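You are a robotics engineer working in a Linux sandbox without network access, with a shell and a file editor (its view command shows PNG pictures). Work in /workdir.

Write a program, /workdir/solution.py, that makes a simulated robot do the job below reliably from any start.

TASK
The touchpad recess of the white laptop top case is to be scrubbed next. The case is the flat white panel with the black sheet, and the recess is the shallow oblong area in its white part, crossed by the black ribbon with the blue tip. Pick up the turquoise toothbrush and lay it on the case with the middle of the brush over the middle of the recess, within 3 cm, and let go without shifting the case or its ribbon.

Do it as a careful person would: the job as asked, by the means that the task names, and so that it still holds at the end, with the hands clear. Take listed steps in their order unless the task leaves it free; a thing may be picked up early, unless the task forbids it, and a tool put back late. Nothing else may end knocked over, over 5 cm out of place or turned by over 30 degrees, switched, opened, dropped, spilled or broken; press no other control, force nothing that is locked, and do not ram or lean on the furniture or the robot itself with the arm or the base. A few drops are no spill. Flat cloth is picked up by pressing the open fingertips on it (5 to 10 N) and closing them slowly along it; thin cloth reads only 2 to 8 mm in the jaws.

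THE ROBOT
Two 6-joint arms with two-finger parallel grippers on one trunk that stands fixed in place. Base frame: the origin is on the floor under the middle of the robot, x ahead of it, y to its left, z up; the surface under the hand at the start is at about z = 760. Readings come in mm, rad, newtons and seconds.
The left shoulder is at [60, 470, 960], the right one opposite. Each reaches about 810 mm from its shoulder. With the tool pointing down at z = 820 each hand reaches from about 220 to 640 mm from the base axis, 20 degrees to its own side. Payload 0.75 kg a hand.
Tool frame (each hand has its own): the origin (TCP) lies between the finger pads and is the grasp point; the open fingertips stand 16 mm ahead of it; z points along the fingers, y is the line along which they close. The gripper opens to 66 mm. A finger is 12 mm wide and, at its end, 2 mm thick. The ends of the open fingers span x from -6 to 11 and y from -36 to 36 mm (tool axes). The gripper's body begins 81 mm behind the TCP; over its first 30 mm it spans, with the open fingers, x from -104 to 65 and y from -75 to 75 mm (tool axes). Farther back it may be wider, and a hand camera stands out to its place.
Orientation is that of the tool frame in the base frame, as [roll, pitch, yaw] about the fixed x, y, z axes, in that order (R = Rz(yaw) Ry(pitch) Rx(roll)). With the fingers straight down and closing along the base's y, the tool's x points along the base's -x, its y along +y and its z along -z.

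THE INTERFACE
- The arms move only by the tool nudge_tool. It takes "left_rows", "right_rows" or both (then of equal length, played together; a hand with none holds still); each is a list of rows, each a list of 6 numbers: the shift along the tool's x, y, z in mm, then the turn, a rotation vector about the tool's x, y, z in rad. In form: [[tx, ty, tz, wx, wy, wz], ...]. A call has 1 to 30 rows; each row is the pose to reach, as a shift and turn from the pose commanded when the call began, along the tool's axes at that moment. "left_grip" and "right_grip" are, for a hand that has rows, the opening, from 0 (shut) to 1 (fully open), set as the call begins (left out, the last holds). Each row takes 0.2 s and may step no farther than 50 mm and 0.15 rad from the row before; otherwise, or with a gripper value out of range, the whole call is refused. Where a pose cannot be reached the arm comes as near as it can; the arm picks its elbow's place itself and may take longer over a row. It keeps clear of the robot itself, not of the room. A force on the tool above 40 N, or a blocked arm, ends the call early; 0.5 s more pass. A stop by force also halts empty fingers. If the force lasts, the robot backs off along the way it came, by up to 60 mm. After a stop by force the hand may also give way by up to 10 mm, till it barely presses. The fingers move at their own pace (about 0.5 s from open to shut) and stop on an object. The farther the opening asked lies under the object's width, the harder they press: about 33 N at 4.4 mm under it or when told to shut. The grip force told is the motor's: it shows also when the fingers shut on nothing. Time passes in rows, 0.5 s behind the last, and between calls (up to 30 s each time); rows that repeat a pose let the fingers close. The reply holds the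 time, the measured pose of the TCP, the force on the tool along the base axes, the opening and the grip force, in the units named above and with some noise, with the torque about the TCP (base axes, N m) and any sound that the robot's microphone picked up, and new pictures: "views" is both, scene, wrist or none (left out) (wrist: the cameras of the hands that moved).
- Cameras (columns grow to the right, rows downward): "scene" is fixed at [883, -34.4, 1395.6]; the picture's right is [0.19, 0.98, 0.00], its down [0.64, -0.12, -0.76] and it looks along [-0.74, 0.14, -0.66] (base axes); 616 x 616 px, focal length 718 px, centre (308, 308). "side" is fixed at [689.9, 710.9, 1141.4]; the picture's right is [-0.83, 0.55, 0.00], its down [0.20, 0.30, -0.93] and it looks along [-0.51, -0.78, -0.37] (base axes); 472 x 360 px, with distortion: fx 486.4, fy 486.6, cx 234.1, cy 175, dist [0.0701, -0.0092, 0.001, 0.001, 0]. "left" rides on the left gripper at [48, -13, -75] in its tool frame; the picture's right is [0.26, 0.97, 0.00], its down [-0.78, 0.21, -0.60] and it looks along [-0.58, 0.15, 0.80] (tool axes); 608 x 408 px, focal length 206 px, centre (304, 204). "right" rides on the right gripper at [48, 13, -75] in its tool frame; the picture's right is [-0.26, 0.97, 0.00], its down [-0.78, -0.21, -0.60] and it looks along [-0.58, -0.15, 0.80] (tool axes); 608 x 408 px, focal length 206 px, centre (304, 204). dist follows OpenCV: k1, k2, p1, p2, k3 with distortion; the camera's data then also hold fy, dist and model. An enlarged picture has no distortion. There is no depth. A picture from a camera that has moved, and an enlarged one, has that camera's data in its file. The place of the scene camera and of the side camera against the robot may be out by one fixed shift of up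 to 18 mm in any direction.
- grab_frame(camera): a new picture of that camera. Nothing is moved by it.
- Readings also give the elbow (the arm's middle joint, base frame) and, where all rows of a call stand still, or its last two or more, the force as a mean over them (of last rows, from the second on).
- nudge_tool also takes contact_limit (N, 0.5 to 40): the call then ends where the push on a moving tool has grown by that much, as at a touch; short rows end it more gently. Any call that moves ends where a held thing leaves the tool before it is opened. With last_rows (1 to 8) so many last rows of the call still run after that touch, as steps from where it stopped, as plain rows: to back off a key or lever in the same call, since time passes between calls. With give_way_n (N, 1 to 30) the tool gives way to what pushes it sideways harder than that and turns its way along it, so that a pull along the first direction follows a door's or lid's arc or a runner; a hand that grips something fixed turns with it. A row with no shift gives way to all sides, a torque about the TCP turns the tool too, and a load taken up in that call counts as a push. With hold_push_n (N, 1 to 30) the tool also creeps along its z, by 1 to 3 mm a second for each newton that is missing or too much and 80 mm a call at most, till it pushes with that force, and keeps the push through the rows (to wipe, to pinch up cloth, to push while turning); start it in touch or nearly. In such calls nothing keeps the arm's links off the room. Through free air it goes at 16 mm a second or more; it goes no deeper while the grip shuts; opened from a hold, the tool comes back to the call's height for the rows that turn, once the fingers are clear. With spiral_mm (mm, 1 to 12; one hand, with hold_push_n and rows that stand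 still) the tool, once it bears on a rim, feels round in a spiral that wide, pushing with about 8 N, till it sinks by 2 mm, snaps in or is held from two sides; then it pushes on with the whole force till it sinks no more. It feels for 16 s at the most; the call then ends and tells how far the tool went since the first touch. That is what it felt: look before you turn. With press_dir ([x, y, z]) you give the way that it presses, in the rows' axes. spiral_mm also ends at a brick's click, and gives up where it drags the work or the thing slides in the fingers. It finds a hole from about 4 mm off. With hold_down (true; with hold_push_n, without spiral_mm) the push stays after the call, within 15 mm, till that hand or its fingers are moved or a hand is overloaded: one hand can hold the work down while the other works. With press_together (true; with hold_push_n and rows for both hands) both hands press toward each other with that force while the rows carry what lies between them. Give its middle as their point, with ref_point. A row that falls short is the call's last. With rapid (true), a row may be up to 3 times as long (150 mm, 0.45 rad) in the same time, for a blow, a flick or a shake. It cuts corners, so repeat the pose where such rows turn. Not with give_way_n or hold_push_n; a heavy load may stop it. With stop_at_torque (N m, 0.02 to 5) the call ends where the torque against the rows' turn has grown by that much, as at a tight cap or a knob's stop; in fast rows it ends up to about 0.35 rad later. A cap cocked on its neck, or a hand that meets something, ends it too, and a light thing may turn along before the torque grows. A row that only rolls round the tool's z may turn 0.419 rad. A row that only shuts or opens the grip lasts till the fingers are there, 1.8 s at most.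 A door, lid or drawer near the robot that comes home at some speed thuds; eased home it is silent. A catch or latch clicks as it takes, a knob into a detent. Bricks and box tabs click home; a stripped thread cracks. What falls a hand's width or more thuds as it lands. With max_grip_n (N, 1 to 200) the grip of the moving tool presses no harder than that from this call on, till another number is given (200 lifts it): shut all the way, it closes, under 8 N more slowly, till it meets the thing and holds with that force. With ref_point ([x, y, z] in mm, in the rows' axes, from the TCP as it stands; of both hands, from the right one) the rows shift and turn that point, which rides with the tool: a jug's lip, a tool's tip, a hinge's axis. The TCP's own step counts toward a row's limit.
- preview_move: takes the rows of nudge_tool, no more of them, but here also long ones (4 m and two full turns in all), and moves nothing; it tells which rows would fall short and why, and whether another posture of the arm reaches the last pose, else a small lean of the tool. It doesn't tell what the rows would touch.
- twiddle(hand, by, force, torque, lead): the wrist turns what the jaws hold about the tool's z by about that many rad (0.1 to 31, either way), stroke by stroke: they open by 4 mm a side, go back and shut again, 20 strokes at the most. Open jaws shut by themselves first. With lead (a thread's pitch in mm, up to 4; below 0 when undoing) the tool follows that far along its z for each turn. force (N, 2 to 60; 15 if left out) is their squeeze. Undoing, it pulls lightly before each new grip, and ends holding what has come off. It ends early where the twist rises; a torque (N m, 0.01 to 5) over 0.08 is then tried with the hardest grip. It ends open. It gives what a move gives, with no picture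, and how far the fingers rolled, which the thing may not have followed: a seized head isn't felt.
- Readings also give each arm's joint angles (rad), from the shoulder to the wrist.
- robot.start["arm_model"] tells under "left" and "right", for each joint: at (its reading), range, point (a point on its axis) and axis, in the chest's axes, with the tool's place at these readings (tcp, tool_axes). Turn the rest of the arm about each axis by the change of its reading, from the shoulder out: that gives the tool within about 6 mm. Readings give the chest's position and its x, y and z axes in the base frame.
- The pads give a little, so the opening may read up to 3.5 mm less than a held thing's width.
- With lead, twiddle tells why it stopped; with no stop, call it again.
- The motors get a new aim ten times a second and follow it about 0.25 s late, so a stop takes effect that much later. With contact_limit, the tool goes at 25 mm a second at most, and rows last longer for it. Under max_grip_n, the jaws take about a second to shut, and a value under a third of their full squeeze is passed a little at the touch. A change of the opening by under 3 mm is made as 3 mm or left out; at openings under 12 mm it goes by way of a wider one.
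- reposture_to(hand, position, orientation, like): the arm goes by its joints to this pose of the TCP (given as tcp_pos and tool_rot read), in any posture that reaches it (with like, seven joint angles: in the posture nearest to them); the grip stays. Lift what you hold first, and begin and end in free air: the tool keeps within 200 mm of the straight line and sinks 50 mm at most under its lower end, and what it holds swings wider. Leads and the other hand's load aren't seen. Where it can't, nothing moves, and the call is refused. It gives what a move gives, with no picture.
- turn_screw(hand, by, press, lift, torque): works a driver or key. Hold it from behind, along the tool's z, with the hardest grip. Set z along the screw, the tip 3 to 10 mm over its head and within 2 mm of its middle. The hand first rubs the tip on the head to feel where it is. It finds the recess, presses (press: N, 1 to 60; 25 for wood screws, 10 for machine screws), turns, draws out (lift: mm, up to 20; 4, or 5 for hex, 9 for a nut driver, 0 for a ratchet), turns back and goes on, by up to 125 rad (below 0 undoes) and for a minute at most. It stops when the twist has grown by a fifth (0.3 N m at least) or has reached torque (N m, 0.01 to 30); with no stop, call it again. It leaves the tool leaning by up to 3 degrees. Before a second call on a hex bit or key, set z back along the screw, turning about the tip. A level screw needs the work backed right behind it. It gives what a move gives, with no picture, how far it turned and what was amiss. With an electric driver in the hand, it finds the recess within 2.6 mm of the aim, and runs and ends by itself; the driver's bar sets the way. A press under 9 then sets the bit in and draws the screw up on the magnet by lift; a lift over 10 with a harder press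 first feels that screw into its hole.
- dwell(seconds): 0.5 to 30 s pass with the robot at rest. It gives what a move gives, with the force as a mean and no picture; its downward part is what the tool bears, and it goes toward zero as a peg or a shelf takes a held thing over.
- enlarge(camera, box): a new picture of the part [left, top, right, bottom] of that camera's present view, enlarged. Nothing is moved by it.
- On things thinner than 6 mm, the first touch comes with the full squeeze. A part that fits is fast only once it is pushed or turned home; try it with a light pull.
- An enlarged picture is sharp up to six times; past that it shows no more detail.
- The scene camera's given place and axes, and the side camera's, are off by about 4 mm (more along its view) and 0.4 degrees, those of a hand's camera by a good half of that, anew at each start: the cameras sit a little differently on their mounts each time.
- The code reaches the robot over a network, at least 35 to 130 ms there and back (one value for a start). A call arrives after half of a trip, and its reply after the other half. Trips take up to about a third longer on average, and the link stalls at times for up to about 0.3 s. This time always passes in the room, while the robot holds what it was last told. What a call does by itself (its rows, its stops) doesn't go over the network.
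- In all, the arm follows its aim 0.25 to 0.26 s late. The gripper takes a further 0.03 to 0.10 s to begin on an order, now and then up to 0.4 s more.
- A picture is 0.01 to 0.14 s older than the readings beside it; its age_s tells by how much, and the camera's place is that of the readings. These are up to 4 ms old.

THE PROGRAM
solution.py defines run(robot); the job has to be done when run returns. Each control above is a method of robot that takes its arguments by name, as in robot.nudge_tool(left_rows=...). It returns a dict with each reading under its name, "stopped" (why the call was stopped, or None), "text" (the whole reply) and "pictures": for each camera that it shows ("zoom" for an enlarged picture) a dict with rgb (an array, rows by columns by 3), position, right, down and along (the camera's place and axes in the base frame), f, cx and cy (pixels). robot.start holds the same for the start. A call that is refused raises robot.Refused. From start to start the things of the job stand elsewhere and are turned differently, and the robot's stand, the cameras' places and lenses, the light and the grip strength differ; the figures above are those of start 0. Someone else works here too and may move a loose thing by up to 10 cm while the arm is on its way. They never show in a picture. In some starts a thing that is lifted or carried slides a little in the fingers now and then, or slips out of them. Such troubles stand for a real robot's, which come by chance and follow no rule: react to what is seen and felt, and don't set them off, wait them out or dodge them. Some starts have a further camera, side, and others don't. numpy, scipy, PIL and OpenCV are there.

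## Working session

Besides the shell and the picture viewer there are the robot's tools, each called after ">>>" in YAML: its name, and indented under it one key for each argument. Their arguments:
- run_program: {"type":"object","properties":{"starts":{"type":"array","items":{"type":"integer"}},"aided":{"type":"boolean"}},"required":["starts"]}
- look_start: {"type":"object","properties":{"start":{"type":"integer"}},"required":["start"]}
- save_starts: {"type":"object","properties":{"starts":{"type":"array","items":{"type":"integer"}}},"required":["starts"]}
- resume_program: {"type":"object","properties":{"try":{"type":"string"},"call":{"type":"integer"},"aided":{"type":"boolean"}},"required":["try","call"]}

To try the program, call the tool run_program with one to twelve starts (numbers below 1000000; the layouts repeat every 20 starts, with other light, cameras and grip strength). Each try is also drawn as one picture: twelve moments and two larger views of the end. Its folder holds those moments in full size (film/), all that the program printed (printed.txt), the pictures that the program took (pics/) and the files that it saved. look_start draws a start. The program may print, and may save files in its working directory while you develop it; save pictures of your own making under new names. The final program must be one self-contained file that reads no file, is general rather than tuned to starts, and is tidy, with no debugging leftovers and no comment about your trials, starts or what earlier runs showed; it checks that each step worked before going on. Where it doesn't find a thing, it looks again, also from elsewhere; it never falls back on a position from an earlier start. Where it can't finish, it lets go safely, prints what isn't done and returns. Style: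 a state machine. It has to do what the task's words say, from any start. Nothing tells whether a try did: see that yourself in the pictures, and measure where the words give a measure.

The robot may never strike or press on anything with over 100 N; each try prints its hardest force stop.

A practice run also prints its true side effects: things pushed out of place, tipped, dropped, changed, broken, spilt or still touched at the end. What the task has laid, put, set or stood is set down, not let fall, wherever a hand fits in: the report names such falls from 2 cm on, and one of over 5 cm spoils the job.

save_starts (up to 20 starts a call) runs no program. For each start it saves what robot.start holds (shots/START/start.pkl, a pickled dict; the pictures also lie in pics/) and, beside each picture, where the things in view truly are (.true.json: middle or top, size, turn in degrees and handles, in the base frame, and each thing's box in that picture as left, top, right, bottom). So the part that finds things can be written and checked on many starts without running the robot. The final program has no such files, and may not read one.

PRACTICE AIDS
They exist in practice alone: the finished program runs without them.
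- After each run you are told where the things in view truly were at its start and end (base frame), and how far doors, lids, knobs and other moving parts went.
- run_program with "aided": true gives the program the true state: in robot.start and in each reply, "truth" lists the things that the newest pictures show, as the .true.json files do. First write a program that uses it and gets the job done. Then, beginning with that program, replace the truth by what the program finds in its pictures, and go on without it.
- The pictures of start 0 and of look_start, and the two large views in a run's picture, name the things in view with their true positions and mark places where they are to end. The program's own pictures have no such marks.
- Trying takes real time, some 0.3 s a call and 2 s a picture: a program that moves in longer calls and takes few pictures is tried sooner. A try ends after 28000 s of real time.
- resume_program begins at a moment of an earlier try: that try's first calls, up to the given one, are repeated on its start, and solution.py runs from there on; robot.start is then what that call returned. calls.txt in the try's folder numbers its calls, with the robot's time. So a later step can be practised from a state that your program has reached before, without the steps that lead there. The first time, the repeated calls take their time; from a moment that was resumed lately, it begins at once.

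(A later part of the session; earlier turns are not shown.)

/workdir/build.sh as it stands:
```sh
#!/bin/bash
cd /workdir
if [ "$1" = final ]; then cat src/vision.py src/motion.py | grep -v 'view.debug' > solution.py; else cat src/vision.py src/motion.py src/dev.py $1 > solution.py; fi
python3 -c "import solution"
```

>>> run_program:
  starts: [3,16,14,41,42,44]
  aided: true

```text
start 3: the program ran to its end; ended at 169 s after 156 calls; force stops 0; side effects: none; picture: runs/013_start3/film.png
truly, at the start (base frame, mm): old toothbrush middle [378.0, 271.0, 768.0], turned -90.0 degrees; touchpad recess top [448.0, -121.0, 767.0], turned -90.0 degrees; keyboard ribbon middle [431.0, -116.0, 769.0], its own corners [[380.0, -104.0, 766.0], [380.0, -128.0, 766.0], [483.0, -128.0, 768.0], [483.0, -104.0, 768.0]], 100% lying open; laptop top case middle [496.0, -99.0, 767.0], turned -90.0 degrees; touchpad bracket middle [648.0, 102.0, 762.0], turned -94.0 degrees; screw tray middle [713.0, 310.0, 776.0], turned -109.0 degrees
truly, at the end (base frame, mm): old toothbrush middle [452.0, -122.0, 774.0], turned -90.0 degrees; touchpad recess top [448.0, -121.0, 767.0], turned -90.0 degrees; keyboard ribbon middle [431.0, -116.0, 768.0], its own corners [[380.0, -104.0, 768.0], [380.0, -128.0, 768.0], [483.0, -128.0, 768.0], [483.0, -104.0, 768.0]], 100% lying open; laptop top case middle [495.0, -99.0, 767.0], turned -90.0 degrees; laptop fan middle [599.0, -348.0, 772.0], turned to -0.0 degrees (shut 0.0, open 360.0); opened laptop middle [617.0, -443.0, 769.0], turned -100.0 degrees; hard drive middle [654.0, -382.0, 778.0], turned -78.0 degrees
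truly, parts that move: laptop fan turns from 0 (shut) to 360 (open) degrees: -0 at the start, -0 to -0 on the way, -0 at the end
Trying again: the toothbrush is no longer under the hand.
INJECT 1.01
Trying again: the toothbrush slipped out of the fingers.
The brush's middle lies 4 mm from the middle of the recess.
The brush's middle lies 4 mm from the middle of the recess.
Done: the toothbrush lies over the touchpad recess, and the hands are clear.

start 16: the program ran to its end; ended at 146 s after 137 calls; force stops 0; side effects: none; picture: runs/013_start16/film.png
truly, at the start (base frame, mm): old toothbrush middle [289.0, 158.0, 768.0], turned -90.0 degrees; touchpad recess top [398.0, -121.0, 767.0], turned -90.0 degrees; keyboard ribbon middle [381.0, -116.0, 769.0], its own corners [[330.0, -104.0, 766.0], [330.0, -128.0, 766.0], [433.0, -128.0, 768.0], [433.0, -104.0, 768.0]], 100% lying open; laptop top case middle [446.0, -99.0, 767.0], turned -90.0 degrees; touchpad bracket middle [598.0, 102.0, 762.0], turned -94.0 degrees; screw tray middle [663.0, 310.0, 776.0], turned -109.0 degrees; buzzer disc middle [704.0, 266.0, 765.0], turned -91.0 degrees; coin cell middle [691.0, 373.0, 766.0], turned -90.0 degrees; memory module middle [790.0, 270.0, 868.0], turned -93.0 degrees; pink pry tool middle [769.0, 245.0, 774.0], turned -90.0 degrees; fourth tower drawer middle [815.0, 263.0, 920.0], slid to 0.0 (shut 0.0, open 95.0); memory module middle [815.0, 270.0, 915.0], turned -85.0 degrees; antistatic wrap middle [822.0, 231.0, 993.0], its own corners [[770.0, 320.0, 1005.0], [733.0, 187.0, 961.0], [872.0, 169.0, 933.0], [908.0, 293.0, 995.0]], 70% lying open; drawer tower middle [815.0, 262.0, 881.0], turned -90.0 degrees; third tower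 drawer middle [815.0, 263.0, 873.0], slid to 0.0 (shut 0.0, open 95.0); desoldering pump middle [814.0, 189.0, 840.0], turned -167.0 degrees
truly, at the end (base frame, mm): old toothbrush middle [397.0, -121.0, 773.0], turned -90.0 degrees; touchpad recess top [398.0, -121.0, 767.0], turned -90.0 degrees; keyboard ribbon middle [381.0, -116.0, 768.0], its own corners [[330.0, -104.0, 767.0], [330.0, -128.0, 767.0], [433.0, -128.0, 768.0], [433.0, -104.0, 768.0]], 100% lying open; laptop top case middle [445.0, -99.0, 767.0], turned -90.0 degrees; laptop fan middle [549.0, -348.0, 772.0], turned to -0.0 degrees (shut 0.0, open 360.0); opened laptop middle [567.0, -443.0, 769.0], turned -100.0 degrees; hard drive middle [604.0, -382.0, 778.0], turned -78.0 degrees
truly, parts that move: fourth tower drawer slides from 0 (shut) to 95 (open) mm: 0 at the start, 0 to 0 on the way, 0 at the end; third tower drawer slides from 0 (shut) to 95 (open) mm: 0 at the start, 0 to 0 on the way, 0 at the end; laptop fan turns from 0 (shut) to 360 (open) degrees: -0 at the start, -0 to -0 on the way, -0 at the end
INJECT 0.96
Trying again: the toothbrush slipped out of the fingers.
The brush's middle lies 4 mm from the middle of the recess.
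The brush's middle lies 4 mm from the middle of the recess.
Done: the toothbrush lies over the touchpad recess, and the hands are clear.

start 14: the program ran to its end; ended at 165 s after 160 calls; force stops 0; side effects: none; picture: runs/013_start14/film.png
truly, at the start (base frame, mm): old toothbrush middle [308.0, 159.0, 768.0], turned -90.0 degrees; touchpad recess top [398.0, -171.0, 767.0], turned -90.0 degrees; keyboard ribbon middle [381.0, -166.0, 769.0], its own corners [[330.0, -154.0, 766.0], [330.0, -178.0, 766.0], [433.0, -178.0, 768.0], [433.0, -154.0, 768.0]], 100% lying open; laptop top case middle [446.0, -149.0, 767.0], turned -90.0 degrees; touchpad bracket middle [598.0, 52.0, 762.0], turned -94.0 degrees; hard drive middle [604.0, -432.0, 778.0], turned -78.0 degrees; red precision screwdriver middle [691.0, -221.0, 769.0], turned 86.0 degrees; opened laptop middle [567.0, -493.0, 769.0], turned -100.0 degrees; woven work mat middle [723.0, -100.0, 761.0], turned -92.0 degrees; orange precision screwdriver middle [709.0, -276.0, 768.0], turned 99.0 degrees
truly, at the end (base frame, mm): old toothbrush middle [396.0, -171.0, 773.0], turned -91.0 degrees; touchpad recess top [399.0, -171.0, 767.0], turned -90.0 degrees; keyboard ribbon middle [382.0, -165.0, 768.0], its own corners [[331.0, -153.0, 767.0], [331.0, -177.0, 767.0], [433.0, -177.0, 768.0], [433.0, -153.0, 768.0]], 100% lying open; laptop top case middle [446.0, -148.0, 767.0], turned -90.0 degrees; laptop fan middle [549.0, -398.0, 772.0], turned to -0.0 degrees (shut 0.0, open 360.0); opened laptop middle [567.0, -493.0, 769.0], turned -100.0 degrees; hard drive middle [604.0, -432.0, 778.0], turned -78.0 degrees
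truly, parts that move: laptop fan turns from 0 (shut) to 360 (open) degrees: -0 at the start, -0 to -0 on the way, -0 at the end; second tower drawer slides from 0 (shut) to 95 (open) mm: 56 at the start, 56 to 56 on the way, 56 at the end; third tower drawer slides from 0 (shut) to 95 (open) mm: 0 at the start, 0 to 0 on the way, 0 at the end; bottom tower drawer slides from 0 (shut) to 95 (open) mm: 0 at the start, 0 to 0 on the way, 0 at the end
Trying again: the toothbrush is not where it was.
INJECT 0.85
Trying again: the toothbrush slipped out of the fingers.
The brush's middle lies 4 mm from the middle of the recess.
The brush's middle lies 4 mm from the middle of the recess.
Done: the toothbrush lies over the touchpad recess, and the hands are clear.

start 41: the program ran to its end; ended at 174 s after 154 calls; force stops 0; side effects: none; picture: runs/013_start41/film.png
truly, at the start (base frame, mm): old toothbrush middle [333.0, 114.0, 768.0], turned -90.0 degrees; touchpad recess top [448.0, -171.0, 767.0], turned -90.0 degrees; keyboard ribbon middle [431.0, -166.0, 769.0], its own corners [[380.0, -154.0, 766.0], [380.0, -178.0, 766.0], [483.0, -178.0, 768.0], [483.0, -154.0, 768.0]], 100% lying open; laptop top case middle [496.0, -149.0, 767.0], turned -90.0 degrees; touchpad bracket middle [648.0, 52.0, 762.0], turned -94.0 degrees
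truly, at the end (base frame, mm): old toothbrush middle [447.0, -162.0, 774.0], turned -90.0 degrees; touchpad recess top [448.0, -171.0, 767.0], turned -90.0 degrees; keyboard ribbon middle [431.0, -166.0, 768.0], its own corners [[380.0, -154.0, 767.0], [380.0, -178.0, 767.0], [483.0, -178.0, 768.0], [483.0, -154.0, 768.0]], 100% lying open; laptop top case middle [495.0, -149.0, 767.0], turned -90.0 degrees; laptop fan middle [599.0, -398.0, 772.0], turned to -0.0 degrees (shut 0.0, open 360.0); opened laptop middle [617.0, -493.0, 769.0], turned -100.0 degrees
truly, parts that move: laptop fan turns from 0 (shut) to 360 (open) degrees: -0 at the start, -0 to -0 on the way, -0 at the end
Trying again: the toothbrush is not where it was.
INJECT 1.04
Trying again: the toothbrush slipped out of the fingers.
The brush's middle lies 9 mm from the middle of the recess.
The brush's middle lies 8 mm from the middle of the recess.
Done: the toothbrush lies over the touchpad recess, and the hands are clear.

start 42: the program ran to its end; ended at 179 s after 178 calls; force stops 0; side effects: none; picture: runs/013_start42/film.png
truly, at the start (base frame, mm): old toothbrush middle [393.0, 289.0, 768.0], turned -90.0 degrees; touchpad recess top [398.0, -121.0, 767.0], turned -90.0 degrees; screw tray middle [663.0, 310.0, 776.0], turned -109.0 degrees; keyboard ribbon middle [381.0, -116.0, 769.0], its own corners [[330.0, -104.0, 766.0], [330.0, -128.0, 766.0], [433.0, -128.0, 768.0], [433.0, -104.0, 768.0]], 100% lying open; coin cell middle [691.0, 373.0, 766.0], turned -90.0 degrees; yellow warning plate middle [700.0, 292.0, 765.0], turned -132.0 degrees; buzzer disc middle [704.0, 266.0, 765.0], turned -91.0 degrees; laptop top case middle [446.0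, -99.0, 767.0], turned -90.0 degrees; cartridge fuse middle [676.0, 506.0, 763.0], turned -101.0 degrees; memory module middle [790.0, 270.0, 868.0], turned -93.0 degrees; touchpad bracket middle [598.0, 102.0, 762.0], turned -94.0 degrees; top tower drawer middle [815.0, 265.0, 967.0], slid to 0.0 (shut 0.0, open 95.0); memory module middle [815.0, 270.0, 915.0], turned -85.0 degrees; fourth tower drawer middle [815.0, 263.0, 920.0], slid to 0.0 (shut 0.0, open 95.0); drawer tower middle [815.0, 262.0, 881.0], turned -90.0 degrees; 9 V battery middle [730.0, 500.0, 784.0], turned -82.0 degrees
truly, at the end (base frame, mm): old toothbrush middle [402.0, -116.0, 774.0], turned -88.0 degrees; touchpad recess top [398.0, -121.0, 767.0], turned -90.0 degrees; keyboard ribbon middle [381.0, -115.0, 768.0], its own corners [[330.0, -104.0, 768.0], [330.0, -128.0, 768.0], [433.0, -127.0, 768.0], [433.0, -103.0, 768.0]], 100% lying open; laptop top case middle [445.0, -98.0, 767.0], turned -90.0 degrees; laptop fan middle [549.0, -348.0, 772.0], turned to -0.0 degrees (shut 0.0, open 360.0); opened laptop middle [567.0, -443.0, 769.0], turned -100.0 degrees; hard drive middle [604.0, -382.0, 778.0], turned -78.0 degrees
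truly, parts that move: top tower drawer slides from 0 (shut) to 95 (open) mm: 0 at the start, 0 to 0 on the way, 0 at the end; fourth tower drawer slides from 0 (shut) to 95 (open) mm: 0 at the start, 0 to 0 on the way, 0 at the end; third tower drawer slides from 0 (shut) to 95 (open) mm: 0 at the start, 0 to 0 on the way, 0 at the end; bottom tower drawer slides from 0 (shut) to 95 (open) mm: 0 at the start, 0 to 0 on the way, 0 at the end; laptop fan turns from 0 (shut) to 360 (open) degrees: -0 at the start, -0 to -0 on the way, -0 at the end
Trying again: the toothbrush is no longer under the hand.
INJECT 1.48
Trying again: the toothbrush slipped out of the fingers.
The right hand was stopped: stopped in row 6 (right hand): the held thing left the tool; the commanded pose is now the measured one
Trying again: the toothbrush slipped out of the fingers.
The brush's middle lies 8 mm from the middle of the recess.
The brush's middle lies 5 mm from the middle of the recess.
Done: the toothbrush lies over the touchpad recess, and the hands are clear.

start 44: the program ran to its end; ended at 163 s after 146 calls; force stops 0; side effects: old toothbrush was let fall 4 cm into its place; picture: runs/013_start44/film.png
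truly, at the start (base frame, mm): old toothbrush middle [387.0, 277.0, 768.0], turned -90.0 degrees; touchpad recess top [398.0, -121.0, 767.0], turned -90.0 degrees; keyboard ribbon middle [381.0, -116.0, 769.0], its own corners [[330.0, -104.0, 766.0], [330.0, -128.0, 766.0], [433.0, -128.0, 768.0], [433.0, -104.0, 768.0]], 100% lying open; laptop top case middle [446.0, -99.0, 767.0], turned -90.0 degrees; touchpad bracket middle [598.0, 102.0, 762.0], turned -94.0 degrees; screw tray middle [663.0, 310.0, 776.0], turned -109.0 degrees; vibration motor middle [686.0, 264.0, 767.0], turned -177.0 degrees; steel fixing tab middle [699.0, 250.0, 765.0], turned -30.0 degrees; yellow warning plate middle [700.0, 293.0, 765.0], turned -132.0 degrees; buzzer disc middle [704.0, 266.0, 765.0], turned -91.0 degrees; laptop fan middle [549.0, -348.0, 772.0], turned to -0.0 degrees (shut 0.0, open 360.0); coin cell middle [691.0, 373.0, 766.0], turned -90.0 degrees; top tower drawer middle [815.0, 265.0, 967.0], slid to 0.0 (shut 0.0, open 95.0); antistatic wrap middle [822.0, 232.0, 993.0], its own corners [[770.0, 321.0, 1005.0], [733.0, 187.0, 961.0], [872.0, 169.0, 933.0], [908.0, 294.0, 995.0]], 70% lying open; memory module middle [790.0, 270.0, 868.0], turned -93.0 degrees; fourth tower drawer middle [815.0, 263.0, 920.0], slid to 0.0 (shut 0.0, open 95.0)
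truly, at the end (base frame, mm): old toothbrush middle [402.0, -112.0, 774.0], turned -88.0 degrees; touchpad recess top [398.0, -121.0, 767.0], turned -90.0 degrees; keyboard ribbon middle [381.0, -116.0, 768.0], its own corners [[330.0, -104.0, 768.0], [330.0, -128.0, 768.0], [433.0, -128.0, 768.0], [433.0, -104.0, 768.0]], 100% lying open; laptop fan middle [549.0, -348.0, 772.0], turned to -0.0 degrees (shut 0.0, open 360.0); laptop top case middle [445.0, -99.0, 767.0], turned -90.0 degrees; opened laptop middle [567.0, -443.0, 769.0], turned -100.0 degrees; hard drive middle [604.0, -382.0, 778.0], turned -78.0 degrees; touchpad bracket middle [598.0, 102.0, 762.0], turned -94.0 degrees; screw tray middle [663.0, 310.0, 776.0], turned -109.0 degrees
truly, parts that move: laptop fan turns from 0 (shut) to 360 (open) degrees: -0 at the start, -0 to -0 on the way, -0 at the end; top tower drawer slides from 0 (shut) to 95 (open) mm: 0 at the start, 0 to 0 on the way, 0 at the end; fourth tower drawer slides from 0 (shut) to 95 (open) mm: 0 at the start, 0 to 0 on the way, 0 at the end; third tower drawer slides from 0 (shut) to 95 (open) mm: 0 at the start, 0 to 0 on the way, 0 at the end; laptop lid turns from 0 (shut) to 130 (open) degrees: 108.5 at the start, 108.5 to 108.5 on the way, 108.5 at the end
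INJECT 1.53
Trying again: the toothbrush slipped out of the fingers.
The brush's middle lies 11 mm from the middle of the recess.
The brush's middle lies 11 mm from the middle of the recess.
Done: the toothbrush lies over the touchpad recess, and the hands are clear.
```

```bash
cd /workdir && grep -v '^  ' runs/013_start44/trace.txt | sed -n '/^SURVEY>APPROACH r/,$p'; awk '/CARRY>WITHDRAW r/,/RELEASE>WITHDRAW r/' runs/013_start44/trace.txt | tail -24
```

```text
SURVEY>APPROACH r t62 pt[ 286 -297  982] tilt[ 1 -3] B[274 -34]84 m0.99 C[ 404 -112  767]0 m0.98 P[ 404 -112]90 |true [275, -44, 768] -96 0 K[446, -99] R[330, -104, 766]
APPROACH>ALIGN r t73 pt[276  -3 852] tilt[ 0 -4] C[ 394 -113  767]0 m1.00 |true [275, -44, 768] -96 0
ALIGN>GRIP r t78 pt[274   3 774] tilt[ 0 -4] B[270 -34]84 m0.99 |true [275, -44, 768] -96 0
GRIP>CARRY r t95 pt[274   3 814] tilt[ 0 -4] s35 dr0/3 sk0 gh4.8 o14.3 |true [275, -42, 814] -95 3 K[446, -99] R[330, -104, 766]
CARRY>WITHDRAW r t104 pt[378 -58 823] tilt[ 0 -4] s36 dr-3/3 sk1 gh4.8 o0.0 |true [384, -102, 775] -65 1
WITHDRAW>SURVEY r t106 pt[375 -63 843] tilt[ 0 -4] |true [384, -102, 775] -65 1
SURVEY>APPROACH r t106 pt[376 -63 843] tilt[ 2 -2] B[384 -94]115 m0.98 C[ 404 -112  767]0 m0.99 P[ 404 -104]90 |true [384, -102, 775] -65 1 K[446, -99] R[330, -104, 771]
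APPROACH>ALIGN r t109 pt[378 -77 865] tilt[ 1 -2] C[ 398 -113  770]-0 m0.89 |true [384, -102, 775] -65 1
ALIGN>GRIP r t114 pt[376 -79 781] tilt[ 1 -2] B[382 -92]115 m0.98 |true [384, -102, 775] -65 1
GRIP>CARRY r t132 pt[374 -78 811] tilt[ 1 -2] s21 dr0/3 sk-0 gh1.6 o12.7 |true [383, -102, 813] -64 4 K[445, -99] R[330, -104, 766]
CARRY>AIM r t135 pt[399 -86 808] tilt[ 1 -2] s21 dr0/3 sk-0 gh1.6 o12.7 |true [401, -113, 810] -89 3
AIM>LOWER r t135 pt[399 -86 808] tilt[ 1 -2] C[ 398 -114  768]0 m0.90 P[ 398 -106]90 |true [401, -113, 810] -89 3 K[445, -99] R[330, -104, 766]
LOWER>RELEASE r t148 pt[398 -85 774] tilt[ 1 -2] s20 dr0/3 sk-0 gh1.6 o12.7 |true [400, -111, 776] -89 2 K[445, -99] R[330, -104, 766]
RELEASE>WITHDRAW r t151 pt[397 -86 774] tilt[ 1 -2] |true [402, -112, 774] -88 6 K[445, -99] R[330, -104, 768]
WITHDRAW>SURVEY r t154 pt[399 -85 853] tilt[ 1 -2] |true [402, -112, 774] -88 6
SURVEY>CLEAR r t154 pt[399 -85 853] tilt[ 0 -2] B[ 400 -102]92 m0.98 C[ 397 -113  768]0 m0.95 P[ 398 -107]91 |true [402, -112, 774] -88 6 K[445, -99] R[330, -104, 768]
CLEAR>SURVEY r t162 pt[ 284 -296  998] tilt[ 0 -2] |true [402, -112, 774] -88 6
SURVEY>FINISH r t162 pt[ 284 -296  998] tilt[ 1 -3] B[ 401 -102]91 m0.96 C[ 404 -112  768]0 m0.99 P[ 398 -107]91 |true [402, -112, 774] -88 6 K[445, -99] R[330, -104, 768]
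FINISH>END r t162 pt[ 284 -296  998] tilt[ 1 -3] |true [402, -112, 774] -88 6
  GRIP     r t125.8 at [373.  -79.1 783.4] r501 lag -2.4 -7.7 F [1.3, 1.8, -4.6] o 32.1 
  GRIP     r t126.6 at [373.2 -79.2 783.5] r501 lag -3.0 -9.6 F [5.3, 5.7, -4.6] o 32.1 
  GRIP     r t127.4 at [373.  -78.3 783.9] r501 lag -3.1 -11.2 F [8.8, 9.9, -5.1] o 32.1 
  GRIP     r t128.2 at [373.1 -78.2 784.1] r502 lag -3.6 -13.0 F [3.5, 4.0, -7.8] o 32.1 
  GRIP     r t130.3 at [373.3 -77.5 784.6] r502 lag -3.0 -12.5 F [7.7, 10.4, -0.2] o 12.7 
  GRIP     r t132.5 at [374.1 -77.3 821.5] r503 lag -5.5 -17.7 F [-0.7, -0.5, -9.3] o 12.7 
GRIP>CARRY r t132 pt[374 -78 811] tilt[ 1 -2] s21 dr0/3 sk-0 gh1.6 o12.7 |true [383, -102, 813] -64 4 K[445, -99] R[330, -104, 766]
  CARRY    r t134.6 at [399.4 -86.6 819.1] r512 lag 0.1 3.5 F [-12.3, -14.4, 2.0] o 12.7 
CARRY>AIM r t135 pt[399 -86 808] tilt[ 1 -2] s21 dr0/3 sk-0 gh1.6 o12.7 |true [401, -113, 810] -89 3
AIM>LOWER r t135 pt[399 -86 808] tilt[ 1 -2] C[ 398 -114  768]0 m0.90 P[ 398 -106]90 |true [401, -113, 810] -89 3 K[445, -99] R[330, -104, 766]
  LOWER    r t137.0 at [400.1 -86.3 806.8] r513 lag 1.5 5.7 F [-4.2, -6.2, 3.3] o 12.7 
  LOWER    r t138.9 at [398.2 -84.2 794. ] r513 lag 3.8 8.1 F [2.1, 4.1, 5.7] o 12.7 
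  LOWER    r t140.1 at [398.2 -84.2 792.6] r513 lag 3.8 8.2 F [2.4, 2.4, 5.0] o 12.7 
  LOWER    r t141.4 at [397.7 -84.8 790.7] r512 lag 3.0 7.8 F [-2.5, -3.0, 4.3] o 12.7 
  LOWER    r t142.6 at [397.7 -84.7 788.3] r512 lag 3.1 6.9 F [-1.1, -0.9, 4.5] o 12.7 
  LOWER    r t143.8 at [397.3 -84.9 786.1] r512 lag 2.7 6.2 F [-2.4, -2.0, 4.5] o 12.7 
  LOWER    r t145.1 at [397.6 -84.7 785.4] r512 lag 3.0 7.0 F [-4.5, -4.0, 3.7] o 12.7 
  LOWER    r t146.3 at [397.5 -85.1 784.6] r512 lag 2.7 7.7 F [-2.7, -4.8, 5.9] o 12.7 
  LOWER    r t147.5 at [397.6 -85.  784.5] r512 lag 2.8 9.1 F [-2.6, -2.5, 9.1] o 12.7 
  LOWER    r t148.3 at [397.6 -85.1 784.6] r512 lag 2.7 3.3 F [-4.1, -3.9, 2.6] o 12.7 
LOWER>RELEASE r t148 pt[398 -85 774] tilt[ 1 -2] s20 dr0/3 sk-0 gh1.6 o12.7 |true [400, -111, 776] -89 2 K[445, -99] R[330, -104, 766]
  RELEASE  r t149.2 at [396.7 -85.5 784.8] r511 lag -1.2 -5.5 F [-2.2, -2.2, -2.8] o 12.7 
  RELEASE  r t150.6 at [397.1 -85.7 784.9] r511 lag -1.1 -5.4 F [6.4, 5.5, -1.4] o 25.7 
RELEASE>WITHDRAW r t151 pt[397 -86 774] tilt[ 1 -2] |true [402, -112, 774] -88 6 K[445, -99] R[330, -104, 768]
```

```bash
cd /workdir && for r in 011_start13 011_start17 011_start3 012_start13 012_start32 012_start39 013_start42 013_start44; do echo $r; grep -E '^(GRIP>CARRY r|CARRY>WITHDRAW r|LOWER>WITHDRAW r|FINISH|GIVE_UP>)' runs/$r/trace.txt | sed 's/tilt.*|/|/; s/K\[.*//' ; done
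```

```text
011_start13
GRIP>CARRY r t91 pt[281  -2 812] |true [282, -44, 812] -91 3
CARRY>WITHDRAW r t96 pt[374 -72 821] |true [379, -114, 774] -84 1
GIVE_UP>END r t470 pt[ 285 -294  997] |true [382, -115, 774] -77 1
011_start17
GRIP>CARRY r t86 pt[346   0 810] |true [345, -36, 813] -91 2
CARRY>WITHDRAW r t92 pt[433 -99 816] |true [432, -135, 774] -89 3
GRIP>CARRY r t120 pt[435 -97 811] |true [434, -128, 786] -90 10
LOWER>WITHDRAW r t122 pt[436 -96 811] |true [422, -122, 774] -97 4
GRIP>CARRY r t149 pt[433 -87 813] |true [428, -122, 817] -98 3
FINISH>END r t183 pt[ 284 -297  997] |true [454, -170, 774] -89 5
011_start3
GRIP>CARRY r t99 pt[333  -4 814] |true [331, -33, 815] -93 3
CARRY>WITHDRAW r t105 pt[412 -63 801] |true [411, -93, 775] -90 6
GRIP>CARRY r t132 pt[413 -65 815] |true [439, -84, 773] -88 98
CARRY>WITHDRAW r t132 pt[413 -65 815] |true [439, -84, 773] -88 98
GRIP>CARRY r t158 pt[443 -58 815] |true [441, -83, 815] -87 89
FINISH>END r t186 pt[ 285 -296  997] |true [447, -126, 773] -90 83
012_start13
GRIP>CARRY r t92 pt[280  -2 810] |true [282, -43, 812] -90 2 
CARRY>WITHDRAW r t98 pt[373 -75 818] |true [379, -115, 774] -83 1
GRIP>CARRY r t126 pt[376 -90 810] |true [380, -117, 811] -84 0 
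FINISH>END r t156 pt[ 284 -294  997] |true [403, -114, 774] -90 5
012_start32
GRIP>CARRY r t86 pt[270  -2 815] |true [274, -36, 814] -87 1 
CARRY>WITHDRAW r t92 pt[392 -81 806] |true [388, -115, 774] -99 2
GRIP>CARRY r t118 pt[396 -77 812] |true [390, -115, 815] -101 1 
FINISH>END r t145 pt[ 285 -297  993] |true [403, -120, 774] -89 5
012_start39
GRIP>CARRY r t81 pt[317   4 816] |true [322, -36, 813] -88 2 
CARRY>WITHDRAW r t87 pt[394 -82 824] |true [407, -117, 776] -63 0
GRIP>CARRY r t114 pt[371 -53 817] |true [408, -116, 823] -61 3 
FINISH>END r t148 pt[ 285 -295  998] |true [448, -169, 774] -90 6
013_start42
GRIP>CARRY r t88 pt[279   3 811] |true [277, -29, 813] -89 2 
CARRY>WITHDRAW r t96 pt[372 -57 814] |true [396, -84, 775] -45 1
GRIP>CARRY r t123 pt[382 -68 811] |true [390, -87, 775] -46 1 
CARRY>WITHDRAW r t123 pt[382 -68 811] |true [390, -87, 775] -46 1
GRIP>CARRY r t150 pt[382 -77 814] |true [390, -86, 816] -46 3 
FINISH>END r t178 pt[ 283 -296  992] |true [402, -116, 774] -88 6
013_start44
GRIP>CARRY r t95 pt[274   3 814] |true [275, -42, 814] -95 3 
CARRY>WITHDRAW r t104 pt[378 -58 823] |true [384, -102, 775] -65 1
GRIP>CARRY r t132 pt[374 -78 811] |true [383, -102, 813] -64 4 
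FINISH>END r t162 pt[ 284 -296  998] |true [402, -112, 774] -88 6
```

```bash
cd /workdir && ./build.sh
```

```text
(no output)
```

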